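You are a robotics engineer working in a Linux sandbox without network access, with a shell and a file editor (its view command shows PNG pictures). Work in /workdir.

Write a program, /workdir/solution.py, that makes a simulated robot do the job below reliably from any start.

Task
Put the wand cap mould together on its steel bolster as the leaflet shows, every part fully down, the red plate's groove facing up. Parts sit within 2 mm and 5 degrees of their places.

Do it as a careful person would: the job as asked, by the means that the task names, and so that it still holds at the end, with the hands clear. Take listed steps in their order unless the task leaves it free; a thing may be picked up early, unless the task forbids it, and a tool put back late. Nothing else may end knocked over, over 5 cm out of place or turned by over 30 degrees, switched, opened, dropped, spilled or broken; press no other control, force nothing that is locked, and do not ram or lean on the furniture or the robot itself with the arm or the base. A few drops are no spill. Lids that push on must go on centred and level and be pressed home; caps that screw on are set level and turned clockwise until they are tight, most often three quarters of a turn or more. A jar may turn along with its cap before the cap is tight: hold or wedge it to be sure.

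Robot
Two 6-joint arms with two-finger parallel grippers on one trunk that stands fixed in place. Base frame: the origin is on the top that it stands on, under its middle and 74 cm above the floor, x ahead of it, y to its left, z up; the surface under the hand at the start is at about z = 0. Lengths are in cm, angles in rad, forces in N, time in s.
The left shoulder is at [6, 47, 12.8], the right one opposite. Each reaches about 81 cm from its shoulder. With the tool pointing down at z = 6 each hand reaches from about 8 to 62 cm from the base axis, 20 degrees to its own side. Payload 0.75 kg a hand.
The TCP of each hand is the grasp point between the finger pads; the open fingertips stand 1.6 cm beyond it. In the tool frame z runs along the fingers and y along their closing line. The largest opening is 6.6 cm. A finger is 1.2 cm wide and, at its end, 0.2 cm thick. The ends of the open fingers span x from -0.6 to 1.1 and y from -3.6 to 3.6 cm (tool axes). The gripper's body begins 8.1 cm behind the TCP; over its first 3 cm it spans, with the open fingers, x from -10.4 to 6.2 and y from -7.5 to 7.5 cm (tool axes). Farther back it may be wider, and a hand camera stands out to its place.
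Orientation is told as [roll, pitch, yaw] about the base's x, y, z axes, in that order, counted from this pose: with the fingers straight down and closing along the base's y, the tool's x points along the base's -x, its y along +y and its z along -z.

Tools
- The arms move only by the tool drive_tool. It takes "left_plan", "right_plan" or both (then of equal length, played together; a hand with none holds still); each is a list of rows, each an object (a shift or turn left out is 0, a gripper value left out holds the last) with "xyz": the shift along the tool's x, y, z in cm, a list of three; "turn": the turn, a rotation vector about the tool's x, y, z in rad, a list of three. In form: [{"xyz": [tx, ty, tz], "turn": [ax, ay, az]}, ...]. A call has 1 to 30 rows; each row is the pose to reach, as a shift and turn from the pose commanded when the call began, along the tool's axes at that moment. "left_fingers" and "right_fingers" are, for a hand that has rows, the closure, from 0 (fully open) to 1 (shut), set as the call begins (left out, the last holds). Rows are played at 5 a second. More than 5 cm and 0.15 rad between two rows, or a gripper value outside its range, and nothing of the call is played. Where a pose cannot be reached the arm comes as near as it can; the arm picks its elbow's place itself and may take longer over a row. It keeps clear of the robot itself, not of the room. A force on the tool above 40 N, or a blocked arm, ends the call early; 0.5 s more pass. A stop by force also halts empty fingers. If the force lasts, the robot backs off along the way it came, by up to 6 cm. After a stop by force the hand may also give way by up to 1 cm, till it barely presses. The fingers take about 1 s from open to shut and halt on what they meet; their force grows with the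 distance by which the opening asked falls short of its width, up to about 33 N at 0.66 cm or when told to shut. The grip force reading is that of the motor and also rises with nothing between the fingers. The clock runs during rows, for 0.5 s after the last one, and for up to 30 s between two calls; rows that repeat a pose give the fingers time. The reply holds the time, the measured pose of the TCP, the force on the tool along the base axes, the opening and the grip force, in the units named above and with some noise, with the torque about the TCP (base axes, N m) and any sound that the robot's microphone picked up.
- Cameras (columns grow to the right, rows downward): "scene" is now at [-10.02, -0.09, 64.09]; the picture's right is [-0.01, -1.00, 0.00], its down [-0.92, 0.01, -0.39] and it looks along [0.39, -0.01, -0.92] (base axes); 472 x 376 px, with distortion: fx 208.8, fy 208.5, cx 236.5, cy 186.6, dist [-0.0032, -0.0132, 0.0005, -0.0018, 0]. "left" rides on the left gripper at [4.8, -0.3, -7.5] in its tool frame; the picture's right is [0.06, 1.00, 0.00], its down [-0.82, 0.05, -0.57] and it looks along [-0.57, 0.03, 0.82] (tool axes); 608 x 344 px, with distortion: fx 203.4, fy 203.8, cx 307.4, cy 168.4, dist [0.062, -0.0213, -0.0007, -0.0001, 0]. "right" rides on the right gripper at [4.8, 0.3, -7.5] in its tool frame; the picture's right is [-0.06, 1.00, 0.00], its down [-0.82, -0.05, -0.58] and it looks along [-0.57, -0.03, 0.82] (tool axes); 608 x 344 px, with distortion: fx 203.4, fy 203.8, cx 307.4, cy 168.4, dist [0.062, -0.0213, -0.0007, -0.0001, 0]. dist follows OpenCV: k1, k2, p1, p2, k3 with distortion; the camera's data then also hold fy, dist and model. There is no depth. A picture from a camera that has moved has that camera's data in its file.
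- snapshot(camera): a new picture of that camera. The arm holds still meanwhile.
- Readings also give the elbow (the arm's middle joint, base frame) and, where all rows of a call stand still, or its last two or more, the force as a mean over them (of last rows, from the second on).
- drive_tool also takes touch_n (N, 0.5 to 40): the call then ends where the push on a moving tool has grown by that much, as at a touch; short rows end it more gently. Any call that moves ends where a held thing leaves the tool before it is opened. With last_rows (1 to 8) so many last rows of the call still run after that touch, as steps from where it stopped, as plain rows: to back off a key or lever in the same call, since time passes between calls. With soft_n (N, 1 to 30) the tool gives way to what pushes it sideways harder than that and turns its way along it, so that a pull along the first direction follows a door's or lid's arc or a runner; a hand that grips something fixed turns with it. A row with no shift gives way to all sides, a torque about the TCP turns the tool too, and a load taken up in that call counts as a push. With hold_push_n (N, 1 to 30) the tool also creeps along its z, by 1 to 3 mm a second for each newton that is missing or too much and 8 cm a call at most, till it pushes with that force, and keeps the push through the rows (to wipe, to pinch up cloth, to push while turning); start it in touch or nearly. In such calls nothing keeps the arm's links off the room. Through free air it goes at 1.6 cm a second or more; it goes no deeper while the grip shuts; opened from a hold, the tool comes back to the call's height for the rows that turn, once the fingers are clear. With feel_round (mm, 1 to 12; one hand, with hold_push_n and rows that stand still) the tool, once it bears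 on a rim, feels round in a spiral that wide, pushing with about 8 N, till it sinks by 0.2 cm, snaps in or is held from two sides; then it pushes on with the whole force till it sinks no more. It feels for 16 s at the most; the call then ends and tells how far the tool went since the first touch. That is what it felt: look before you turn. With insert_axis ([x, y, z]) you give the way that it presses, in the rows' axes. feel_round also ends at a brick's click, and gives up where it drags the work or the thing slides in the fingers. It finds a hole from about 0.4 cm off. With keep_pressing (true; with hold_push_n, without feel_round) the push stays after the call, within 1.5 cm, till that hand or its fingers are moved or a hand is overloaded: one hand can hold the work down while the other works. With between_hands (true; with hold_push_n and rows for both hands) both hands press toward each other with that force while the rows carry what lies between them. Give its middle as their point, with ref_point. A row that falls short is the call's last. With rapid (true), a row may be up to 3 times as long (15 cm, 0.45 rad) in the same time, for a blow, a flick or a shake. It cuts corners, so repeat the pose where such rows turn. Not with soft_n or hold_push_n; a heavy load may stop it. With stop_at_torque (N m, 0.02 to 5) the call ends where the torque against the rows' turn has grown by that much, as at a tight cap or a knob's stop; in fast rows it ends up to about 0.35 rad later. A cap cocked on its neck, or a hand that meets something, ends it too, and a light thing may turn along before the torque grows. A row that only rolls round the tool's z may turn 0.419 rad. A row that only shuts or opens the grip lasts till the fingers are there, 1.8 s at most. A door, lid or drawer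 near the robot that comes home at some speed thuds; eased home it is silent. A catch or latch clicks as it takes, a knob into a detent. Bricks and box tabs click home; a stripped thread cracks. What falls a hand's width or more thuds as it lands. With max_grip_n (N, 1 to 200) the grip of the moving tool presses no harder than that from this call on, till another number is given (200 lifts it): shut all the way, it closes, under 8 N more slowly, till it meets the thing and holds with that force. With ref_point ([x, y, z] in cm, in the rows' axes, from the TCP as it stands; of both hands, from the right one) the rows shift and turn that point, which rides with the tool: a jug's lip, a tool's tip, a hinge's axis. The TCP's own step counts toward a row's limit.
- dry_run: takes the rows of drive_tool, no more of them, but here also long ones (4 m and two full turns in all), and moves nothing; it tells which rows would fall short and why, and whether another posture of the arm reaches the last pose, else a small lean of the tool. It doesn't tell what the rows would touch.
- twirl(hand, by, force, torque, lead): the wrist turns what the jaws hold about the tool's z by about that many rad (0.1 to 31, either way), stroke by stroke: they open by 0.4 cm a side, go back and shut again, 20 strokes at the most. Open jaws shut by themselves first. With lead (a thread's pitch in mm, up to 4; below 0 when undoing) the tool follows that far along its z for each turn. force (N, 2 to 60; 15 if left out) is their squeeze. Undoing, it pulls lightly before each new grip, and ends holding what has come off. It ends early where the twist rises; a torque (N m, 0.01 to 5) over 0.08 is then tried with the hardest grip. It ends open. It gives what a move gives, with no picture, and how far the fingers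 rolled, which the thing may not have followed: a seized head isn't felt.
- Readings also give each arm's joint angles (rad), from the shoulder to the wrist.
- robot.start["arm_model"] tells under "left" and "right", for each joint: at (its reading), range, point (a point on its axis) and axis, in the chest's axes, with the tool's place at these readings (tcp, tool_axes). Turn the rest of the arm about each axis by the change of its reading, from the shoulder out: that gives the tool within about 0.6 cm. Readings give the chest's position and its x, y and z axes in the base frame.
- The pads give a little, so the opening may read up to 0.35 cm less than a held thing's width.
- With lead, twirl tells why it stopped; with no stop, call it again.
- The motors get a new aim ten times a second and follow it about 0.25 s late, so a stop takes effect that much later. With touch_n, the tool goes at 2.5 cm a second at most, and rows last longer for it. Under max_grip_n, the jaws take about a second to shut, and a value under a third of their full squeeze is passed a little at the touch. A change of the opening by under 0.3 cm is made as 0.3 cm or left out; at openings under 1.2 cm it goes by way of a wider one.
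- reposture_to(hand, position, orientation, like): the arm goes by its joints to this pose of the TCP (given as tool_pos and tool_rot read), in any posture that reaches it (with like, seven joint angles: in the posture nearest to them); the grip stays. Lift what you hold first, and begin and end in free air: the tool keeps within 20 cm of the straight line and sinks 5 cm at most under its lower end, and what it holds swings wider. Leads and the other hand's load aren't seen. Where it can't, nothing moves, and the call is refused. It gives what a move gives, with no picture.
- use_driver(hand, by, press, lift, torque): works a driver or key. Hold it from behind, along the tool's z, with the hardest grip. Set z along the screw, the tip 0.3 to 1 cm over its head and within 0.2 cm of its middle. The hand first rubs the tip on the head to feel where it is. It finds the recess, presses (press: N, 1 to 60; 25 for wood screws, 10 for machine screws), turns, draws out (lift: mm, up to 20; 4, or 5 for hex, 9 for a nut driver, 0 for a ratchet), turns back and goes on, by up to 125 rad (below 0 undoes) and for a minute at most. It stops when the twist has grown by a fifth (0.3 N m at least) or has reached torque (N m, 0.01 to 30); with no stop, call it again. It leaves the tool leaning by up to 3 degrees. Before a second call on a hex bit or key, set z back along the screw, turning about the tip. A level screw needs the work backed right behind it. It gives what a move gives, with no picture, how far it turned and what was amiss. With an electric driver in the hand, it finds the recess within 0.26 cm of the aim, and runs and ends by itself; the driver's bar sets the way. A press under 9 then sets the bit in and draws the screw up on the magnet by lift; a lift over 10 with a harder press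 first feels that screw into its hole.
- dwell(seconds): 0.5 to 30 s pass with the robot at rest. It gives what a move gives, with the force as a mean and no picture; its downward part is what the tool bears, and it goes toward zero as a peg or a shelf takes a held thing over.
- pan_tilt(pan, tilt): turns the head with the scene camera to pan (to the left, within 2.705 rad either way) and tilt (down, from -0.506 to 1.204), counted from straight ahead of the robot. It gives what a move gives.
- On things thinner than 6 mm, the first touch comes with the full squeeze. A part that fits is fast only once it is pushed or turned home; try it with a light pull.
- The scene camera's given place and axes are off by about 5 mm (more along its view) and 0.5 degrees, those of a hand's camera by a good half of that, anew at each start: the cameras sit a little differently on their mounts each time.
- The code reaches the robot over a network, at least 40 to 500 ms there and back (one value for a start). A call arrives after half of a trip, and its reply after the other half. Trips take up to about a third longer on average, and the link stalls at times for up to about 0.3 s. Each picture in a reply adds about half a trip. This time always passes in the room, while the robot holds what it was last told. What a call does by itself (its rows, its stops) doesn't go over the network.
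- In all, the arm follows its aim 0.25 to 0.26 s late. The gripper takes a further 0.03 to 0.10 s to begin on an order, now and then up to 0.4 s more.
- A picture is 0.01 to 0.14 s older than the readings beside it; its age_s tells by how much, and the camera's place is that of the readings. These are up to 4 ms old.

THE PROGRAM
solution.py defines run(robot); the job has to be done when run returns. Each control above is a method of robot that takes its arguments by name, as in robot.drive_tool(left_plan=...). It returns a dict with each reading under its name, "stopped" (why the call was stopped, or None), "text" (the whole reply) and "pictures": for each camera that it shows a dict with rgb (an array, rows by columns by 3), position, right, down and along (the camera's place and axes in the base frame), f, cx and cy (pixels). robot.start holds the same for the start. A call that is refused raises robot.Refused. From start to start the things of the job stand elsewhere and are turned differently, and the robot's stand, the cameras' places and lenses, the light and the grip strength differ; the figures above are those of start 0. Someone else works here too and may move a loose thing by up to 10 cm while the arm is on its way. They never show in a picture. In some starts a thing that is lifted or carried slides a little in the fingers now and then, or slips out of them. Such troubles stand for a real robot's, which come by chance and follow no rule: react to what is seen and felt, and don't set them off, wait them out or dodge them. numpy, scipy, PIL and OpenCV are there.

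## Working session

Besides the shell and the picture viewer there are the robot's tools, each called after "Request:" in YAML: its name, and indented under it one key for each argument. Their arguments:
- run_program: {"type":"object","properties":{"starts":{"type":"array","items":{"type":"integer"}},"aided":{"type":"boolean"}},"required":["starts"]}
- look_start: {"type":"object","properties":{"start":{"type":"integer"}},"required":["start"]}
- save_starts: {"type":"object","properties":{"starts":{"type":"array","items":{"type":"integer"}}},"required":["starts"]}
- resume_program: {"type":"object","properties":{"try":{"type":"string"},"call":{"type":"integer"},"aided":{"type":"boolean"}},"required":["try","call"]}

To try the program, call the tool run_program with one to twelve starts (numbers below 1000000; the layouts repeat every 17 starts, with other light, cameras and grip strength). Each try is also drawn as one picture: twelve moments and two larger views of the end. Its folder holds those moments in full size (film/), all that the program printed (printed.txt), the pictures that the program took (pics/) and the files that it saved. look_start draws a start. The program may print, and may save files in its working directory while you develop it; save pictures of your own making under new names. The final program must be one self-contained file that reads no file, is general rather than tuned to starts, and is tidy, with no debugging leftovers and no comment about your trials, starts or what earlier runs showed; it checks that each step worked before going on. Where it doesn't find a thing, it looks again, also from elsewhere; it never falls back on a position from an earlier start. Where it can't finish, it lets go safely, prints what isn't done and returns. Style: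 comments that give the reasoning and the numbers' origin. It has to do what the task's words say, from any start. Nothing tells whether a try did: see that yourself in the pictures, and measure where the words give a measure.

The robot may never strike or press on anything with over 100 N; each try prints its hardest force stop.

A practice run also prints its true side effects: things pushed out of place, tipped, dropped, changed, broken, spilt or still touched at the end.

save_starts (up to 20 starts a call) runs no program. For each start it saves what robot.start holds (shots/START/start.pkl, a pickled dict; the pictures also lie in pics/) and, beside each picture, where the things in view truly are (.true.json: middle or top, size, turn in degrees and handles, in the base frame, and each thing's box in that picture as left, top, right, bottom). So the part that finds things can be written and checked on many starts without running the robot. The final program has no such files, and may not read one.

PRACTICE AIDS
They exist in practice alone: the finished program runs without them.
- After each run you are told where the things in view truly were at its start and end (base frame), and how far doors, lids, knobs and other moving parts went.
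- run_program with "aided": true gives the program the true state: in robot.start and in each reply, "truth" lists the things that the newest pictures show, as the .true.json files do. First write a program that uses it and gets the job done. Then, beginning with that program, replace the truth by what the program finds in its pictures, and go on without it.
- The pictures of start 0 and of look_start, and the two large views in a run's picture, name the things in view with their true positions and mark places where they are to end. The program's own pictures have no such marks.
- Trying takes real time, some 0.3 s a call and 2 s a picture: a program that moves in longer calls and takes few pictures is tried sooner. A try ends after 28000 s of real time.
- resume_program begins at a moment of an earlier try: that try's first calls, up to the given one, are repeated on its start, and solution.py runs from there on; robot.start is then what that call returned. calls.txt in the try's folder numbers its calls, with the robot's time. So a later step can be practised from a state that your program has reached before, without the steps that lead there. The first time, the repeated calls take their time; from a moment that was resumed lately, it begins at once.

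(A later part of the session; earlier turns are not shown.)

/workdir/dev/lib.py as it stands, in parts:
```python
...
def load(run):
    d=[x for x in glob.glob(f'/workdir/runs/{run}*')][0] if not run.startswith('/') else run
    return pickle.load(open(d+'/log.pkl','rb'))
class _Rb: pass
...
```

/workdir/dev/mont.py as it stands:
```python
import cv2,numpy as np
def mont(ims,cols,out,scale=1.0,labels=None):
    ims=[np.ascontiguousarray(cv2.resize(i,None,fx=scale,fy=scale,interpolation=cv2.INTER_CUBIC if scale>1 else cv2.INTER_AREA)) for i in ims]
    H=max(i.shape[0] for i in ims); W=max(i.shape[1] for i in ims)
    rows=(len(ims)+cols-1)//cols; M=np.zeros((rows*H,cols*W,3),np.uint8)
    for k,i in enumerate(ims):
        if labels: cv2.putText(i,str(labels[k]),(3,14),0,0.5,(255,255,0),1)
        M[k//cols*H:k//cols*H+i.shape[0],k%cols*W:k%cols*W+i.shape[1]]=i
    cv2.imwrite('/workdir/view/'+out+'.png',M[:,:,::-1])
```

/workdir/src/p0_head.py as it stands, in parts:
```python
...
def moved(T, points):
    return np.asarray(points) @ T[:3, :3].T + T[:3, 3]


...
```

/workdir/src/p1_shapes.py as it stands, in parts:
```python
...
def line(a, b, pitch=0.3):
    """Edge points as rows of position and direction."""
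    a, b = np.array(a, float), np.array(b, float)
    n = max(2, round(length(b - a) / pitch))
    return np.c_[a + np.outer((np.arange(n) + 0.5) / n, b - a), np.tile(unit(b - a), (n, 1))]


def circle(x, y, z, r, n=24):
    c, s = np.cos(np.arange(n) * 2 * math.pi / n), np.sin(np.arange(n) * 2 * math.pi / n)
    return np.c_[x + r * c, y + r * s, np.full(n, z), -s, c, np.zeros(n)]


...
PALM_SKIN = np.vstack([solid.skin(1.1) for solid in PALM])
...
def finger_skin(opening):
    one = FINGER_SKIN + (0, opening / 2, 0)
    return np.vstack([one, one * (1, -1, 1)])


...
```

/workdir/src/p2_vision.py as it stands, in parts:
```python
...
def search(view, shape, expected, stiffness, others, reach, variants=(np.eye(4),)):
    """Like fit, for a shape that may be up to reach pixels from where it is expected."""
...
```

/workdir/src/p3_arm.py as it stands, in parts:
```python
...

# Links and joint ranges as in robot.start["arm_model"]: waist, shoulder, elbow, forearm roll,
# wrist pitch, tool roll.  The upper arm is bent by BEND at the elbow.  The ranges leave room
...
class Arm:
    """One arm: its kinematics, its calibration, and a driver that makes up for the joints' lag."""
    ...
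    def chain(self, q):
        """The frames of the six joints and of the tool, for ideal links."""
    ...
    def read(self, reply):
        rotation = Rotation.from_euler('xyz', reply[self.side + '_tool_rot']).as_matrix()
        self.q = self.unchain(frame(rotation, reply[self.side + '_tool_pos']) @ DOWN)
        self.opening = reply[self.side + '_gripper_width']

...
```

```bash
cd /workdir; cat > /tmp/a.py <<'E'
exec(open('/workdir/dev/lib.py').read())
import re,collections
log,notes=load('011_start0'); rb=_Rb(); rb.start=log[0][2]; R=Arm(rb,'right'); D=[]; why=collections.Counter()
for n in notes:
    if n[1]!='d': continue
    r=log[n[0]][2]; t=r.get('right hand would fall short'); Q=n[2]
    if t is None: D.append((Q[-1],None)); why['ok']+=1; continue
    m=re.search(r'\(row (\d+): ([^;]*);',t); k=int(m.group(1))-1; why[m.group(2)]+=1
    if k>0 and 'body' in m.group(2): D.append((Q[k-1],Q[k]))
print(why); print([log[n[0]][2]['text'] for n in notes if n[1]=='d' and 'right hand would fall short' not in log[n[0]][2]][0])
pickle.dump(D,open('/tmp/body.pkl','wb'))
SK=np.vstack([PALM_SKIN,finger_skin(6.6)])
im=np.full((900,1500,3),255,np.uint8)
def feat(q):
    F=R.chain(q); P=moved(F[-1],SK); return P,F
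tr=[];bs=[]
for a,b in D:
    if b is None: continue
    P,F=feat((a+b)/2); d0=np.hypot(P[:,0],P[:,1]); d1=np.hypot(P[:,0]-6,P[:,1]+47)
    if d0.min()<d1.min(): i=d0.argmin(); tr.append((d0[i],*P[i],*SK[i]))
    else: i=d1.argmin(); bs.append((d1[i],*P[i],*SK[i],*(a+b)/2))
    for x,y,z in P[::3]:
        cv2.circle(im,(int(300-y*10),int(500-x*10)),1,(255,0,0) if z<8 else (0,160,0) if z<16 else (0,0,255),-1) if 0 else None
tr=np.array(tr);bs=np.array(bs); print(len(tr),len(bs)); print(np.percentile(tr[:,0],[0,10,25,50,75,90,100])); print(np.percentile(bs[:,0],[0,10,25,50,75,90,100]))
for A,cx in((tr,0),(bs,0)):
  for r in A: cv2.circle(im,(int(300-r[2]*12),int(500-r[1]*12)),4,(255,0,0) if r[3]<8 else (0,160,0) if r[3]<16 else (0,0,255) if r[3]<24 else (0,0,0),-1)
for a,b in D:
    if b is None:
        P,F=feat(a); d0=np.hypot(P[:,0],P[:,1]); d1=np.hypot(P[:,0]-6,P[:,1]+47); i=d0.argmin() if d0.min()<d1.min() else d1.argmin(); cv2.circle(im,(int(300-P[i,1]*12),int(500-P[i,0]*12)),4,(200,200,200),1)
for c in((0,0),(6,-47)):
    for r in(5,10,15): cv2.circle(im,(300-c[1]*12,500-c[0]*12),r*12,(128,128,128),1)
mont([im[150:700,50:1200]],1,'a')
E
python /tmp/a.py
```

```text
Counter({"the arm would meet the robot's body": 349, 'joint 6 at its end (1 is at the shoulder)': 37, 'ok': 33, "the arm can't take that pose from this posture": 1})
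every row is in reach
188 161
[ 2.57  6.5   9.04 12.76 15.25 16.66 19.93]
[ 0.04  1.78  2.87  7.02  9.09 11.91 19.05]
```

View /workdir/view/a.png

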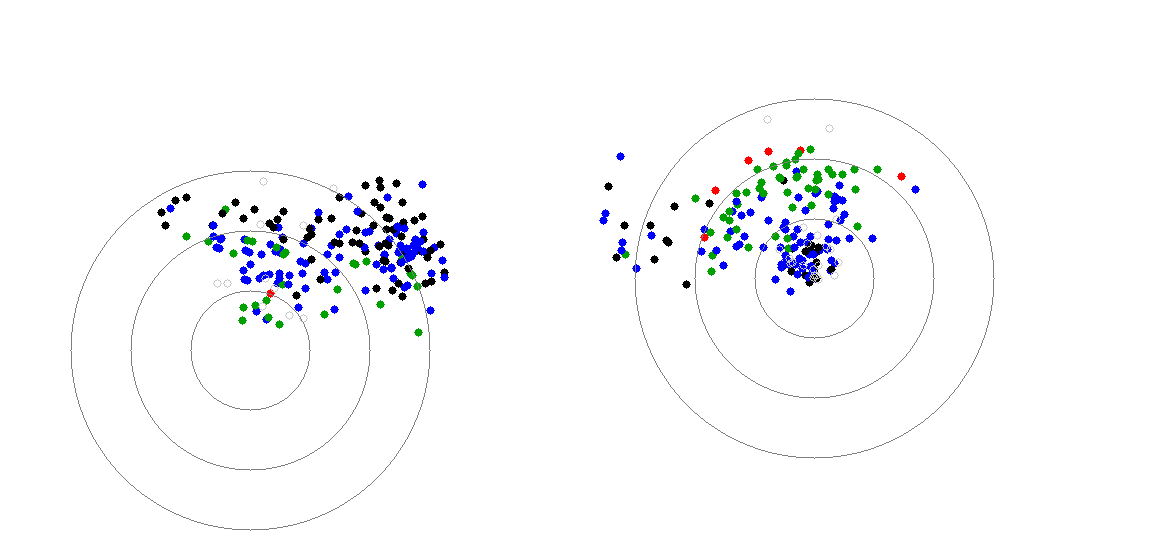

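```bash
cd /workdir; cat > /tmp/a.py <<'E'
exec(open('/workdir/dev/lib.py').read())
import re
log,notes=load('011_start0'); rb=_Rb(); rb.start=log[0][2]; R=Arm(rb,'right'); ok=[];bad=[]
for n in notes:
    if n[1]!='d': continue
    r=log[n[0]][2]; t=r.get('right hand would fall short'); Q=n[2]
    if t is None: ok+=Q; continue
    m=re.search(r'\(row (\d+): ([^;]*);',t); k=int(m.group(1))-1; ok+=Q[:k]
    if 'body' in m.group(2): bad.append(Q[k])
pickle.dump((ok,bad),open('/tmp/body.pkl','wb'))
im=np.full((500,1400,3),255,np.uint8)
for Q,c,r in((ok,(150,150,150),1),(bad,(255,0,0),2)):
    for q in Q: cv2.circle(im,(int(400+q[5]*125),int(490-q[4]*210)),r,c,-1); cv2.circle(im,(int(800+q[2]*190),int(490-q[4]*210)),r,c,-1)
for y in(1,1.5,1.8,2): cv2.line(im,(0,int(490-y*210)),(1400,int(490-y*210)),(0,0,255))
for x in(-2,-1,0,1,2): cv2.line(im,(400+x*125,0),(400+x*125,500),(0,0,255))
mont([im],1,'a')
E
python /tmp/a.py
```

```text
(no output)
```

View /workdir/view/a.png

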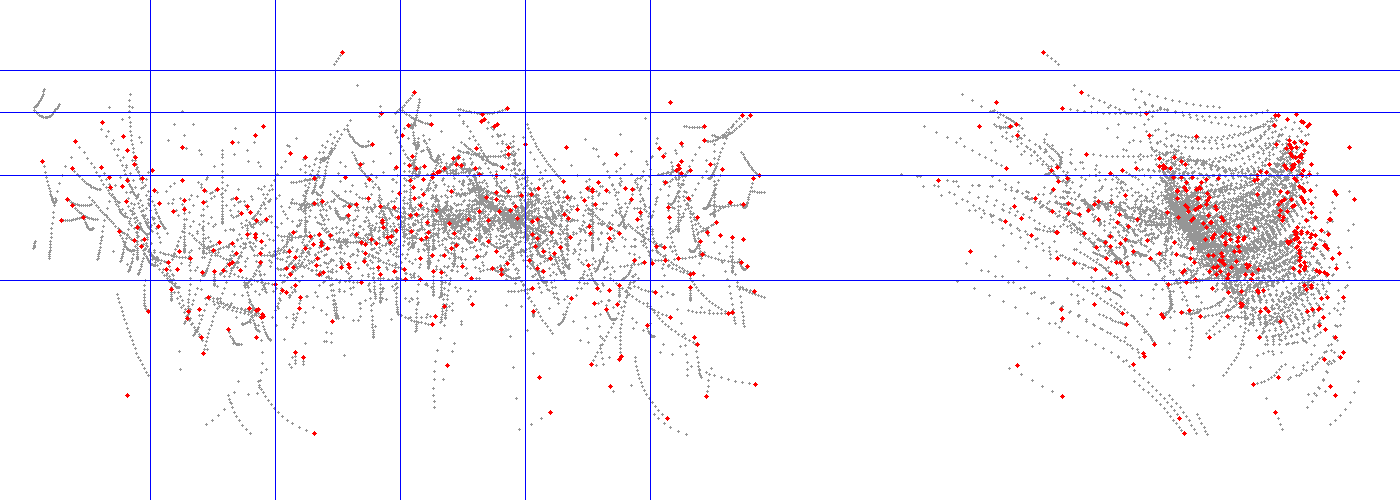

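```bash
cd /workdir; cat > /tmp/a.py <<'E'
exec(open('/workdir/dev/lib.py').read())
log,notes=load('011_start0'); rb=_Rb(); rb.start=log[0][2]; R=Arm(rb,'right'); ok,bad=pickle.load(open('/tmp/body.pkl','rb'))
ims=[]
for name,f in(('tcp',lambda F:F[-1][:3,3]),('hand',lambda F:moved(F[-1],[0,0,-10])),('wrist',lambda F:F[3][:3,3]),('elbow',lambda F:F[2][:3,3])):
    im=np.full((380,640,3),255,np.uint8)
    for Q,c,r in((ok,(150,150,150),1),(bad,(255,0,0),2)):
        for q in Q:
            p=f(R.chain(q)); cv2.circle(im,(int(170-p[1]*7),int(290-p[0]*7)),r,c,-1)
    for c in((0,0),(6,-47)): cv2.circle(im,(170-c[1]*7,290-c[0]*7),70,(0,0,255),1)
    ims.append(im)
mont(ims,2,'a')
E
python /tmp/a.py
```

```text
(no output)
```

View /workdir/view/a.png

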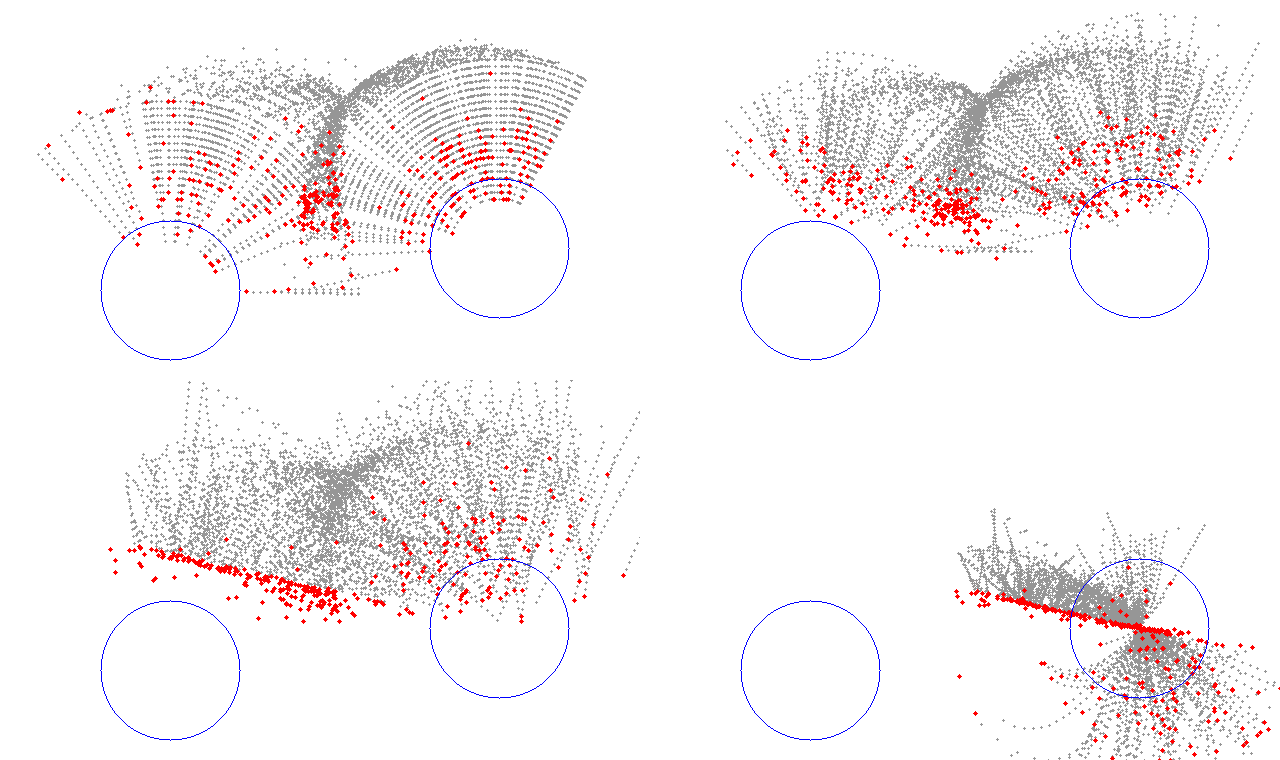

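```bash
cd /workdir; cat > /tmp/a.py <<'E'
exec(open('/workdir/dev/lib.py').read())
log,notes=load('011_start0'); rb=_Rb(); rb.start=log[0][2]; R=Arm(rb,'right'); ok,bad=map(np.array,pickle.load(open('/tmp/body.pkl','rb')))
print(np.sort(ok[:,0])[-12:],np.sort(bad[:,0])[::-1][100:260:6])
SK=np.vstack([PALM_SKIN,finger_skin(6.6)]); B=bad[bad[:,0]<1.33]; O=ok[ok[:,2]>2.1]
im=np.full((420,1300,3),255,np.uint8)
def dist(q):
    P=moved(R.chain(q)[-1],SK); P=P[P[:,2]<17]; return np.hypot(P[:,0]-6,P[:,1]+47).min() if len(P) else 30
for Q,c,r in((O,(150,150,150),1),(B,(255,0,0),2)):
    for q in Q: cv2.circle(im,(int((q[2]-2)*600),int(410-dist(q)*14)),r,c,-1); cv2.circle(im,(700+int((q[2]-2)*600),int(410-(q[2]+q[4]-2.8)*200)),r,c,-1)
for y in(5,10,15,20): cv2.line(im,(0,410-y*14),(600,410-y*14),(0,0,255))
for x in(2.2,2.4,2.6,2.8): cv2.line(im,(int((x-2)*600),0),(int((x-2)*600),420),(0,0,255))
mont([im],1,'a')
E
python /tmp/a.py
```

```text
[1.35 1.35 1.35 1.35 1.35 1.35 1.35 1.35 1.35 1.35 1.35 1.35] [1.37 1.37 1.37 1.36 1.36 1.36 1.36 1.36 1.36 1.36 1.36 1.36 1.35 1.35 1.35 1.35 1.35 1.35 1.32 1.18 1.06 0.99 0.92 0.86 0.82 0.74 0.63]
```

View /workdir/view/a.png

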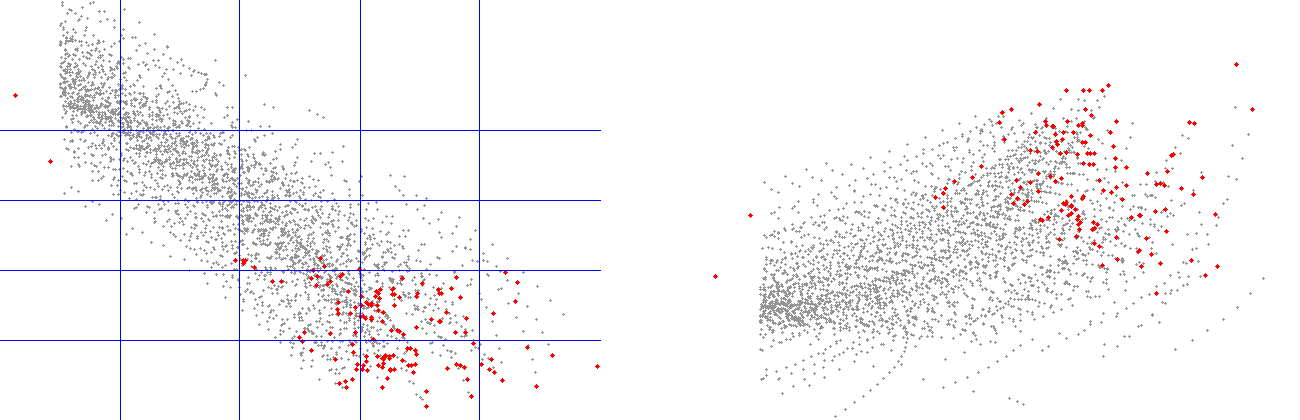

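```bash
cd /workdir; cat > /tmp/a.py <<'E'
exec(open('/workdir/dev/lib.py').read())
import re,collections
log,notes=load('011_start0'); rb=_Rb(); rb.start=log[0][2]; R=Arm(rb,'right'); C=collections.defaultdict(list)
for n in notes:
    if n[1]!='d': continue
    t=log[n[0]][2].get('right hand would fall short'); Q=n[2]
    if t and Q[-1][0]>1.35:
        rows=[int(x) for x in re.findall(r'\d+',t.split('(')[0])]; gaps=[i+1 for i in range(rows[0],len(Q)) if i+1 not in rows]
        C[re.sub(r'[-\d.]+','#',t.split('rad;')[-1])[:150]].append((round(Q[-1][0],2),round(np.hypot(*R.chain(Q[-1])[-1][:2,3])),len(gaps)))
for k,v in C.items(): print(k,len(v),sorted(v)[::max(1,len(v)//14)])
print(log[0][2]['arm_model']['right']['joints'][0] if 'joints' in log[0][2]['arm_model']['right'] else str(log[0][2]['arm_model']['right'])[:300])
ims=[cv2.imread(f'runs/011_start0/film/'+sorted(os.listdir('runs/011_start0/film'))[-1])[:,:,::-1]]; print(os.listdir('runs/011_start0/film'),ims[0].shape); mont(ims,1,'a')
E
python /tmp/a.py
```

```text
 no clear posture reaches the last pose from here) 176 [(np.float64(1.37), 41, 0), (np.float64(1.49), 7, 0), (np.float64(1.57), 7, 4), (np.float64(1.6), 7, 0), (np.float64(1.63), 7, 0), (np.float64(1.66), 7, 0), (np.float64(1.68), 7, 0), (np.float64(1.72), 7, 0), (np.float64(1.75), 7, 0), (np.float64(1.79), 40, 0), (np.float64(1.83), 7, 0), (np.float64(1.86), 7, 0), (np.float64(1.88), 47, 0), (np.float64(2.01), 7, 0), (np.float64(2.13), 41, 0)]
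 no clear posture reaches the last pose from here; it does with the tool turned by [#, #, #] rad about the base axes) 67 [(np.float64(1.36), 7, 0), (np.float64(1.39), 7, 0), (np.float64(1.4), 40, 0), (np.float64(1.43), 7, 0), (np.float64(1.45), 7, 0), (np.float64(1.47), 7, 0), (np.float64(1.48), 7, 0), (np.float64(1.49), 7, 0), (np.float64(1.51), 7, 0), (np.float64(1.52), 7, 0), (np.float64(1.54), 7, 0), (np.float64(1.55), 7, 0), (np.float64(1.56), 7, 0), (np.float64(1.57), 42, 0), (np.float64(1.58), 40, 0), (np.float64(1.67), 41, 0), (np.float64(1.76), 46, 0)]
{'at': [0.90129, 0.27716, 0.0, 1.23814, 0.00122, 1.63939, 0.89884], 'range': [[-3.05433, 3.05433], [-1.81514, 1.22173], [0.0, 0.0], [0.03491, 3.10669], [-3.05433, 3.05433], [-1.8326, 2.19911], [-3.05433, 3.05433]], 'point': [[6.0, -47.0, -4.8], [6.0, -47.0, 0.0], [6.0, -47.0, 0.0], [14.65, -36.07, 2
['08_78s.png', '04_42s.png', '03_32s.png', '11_106s.png', '06_57s.png', '00_0s.png', '10_98s.png', '02_22s.png', '01_12s.png', '05_52s.png', '07_68s.png', '09_88s.png'] (400, 640, 3)
```

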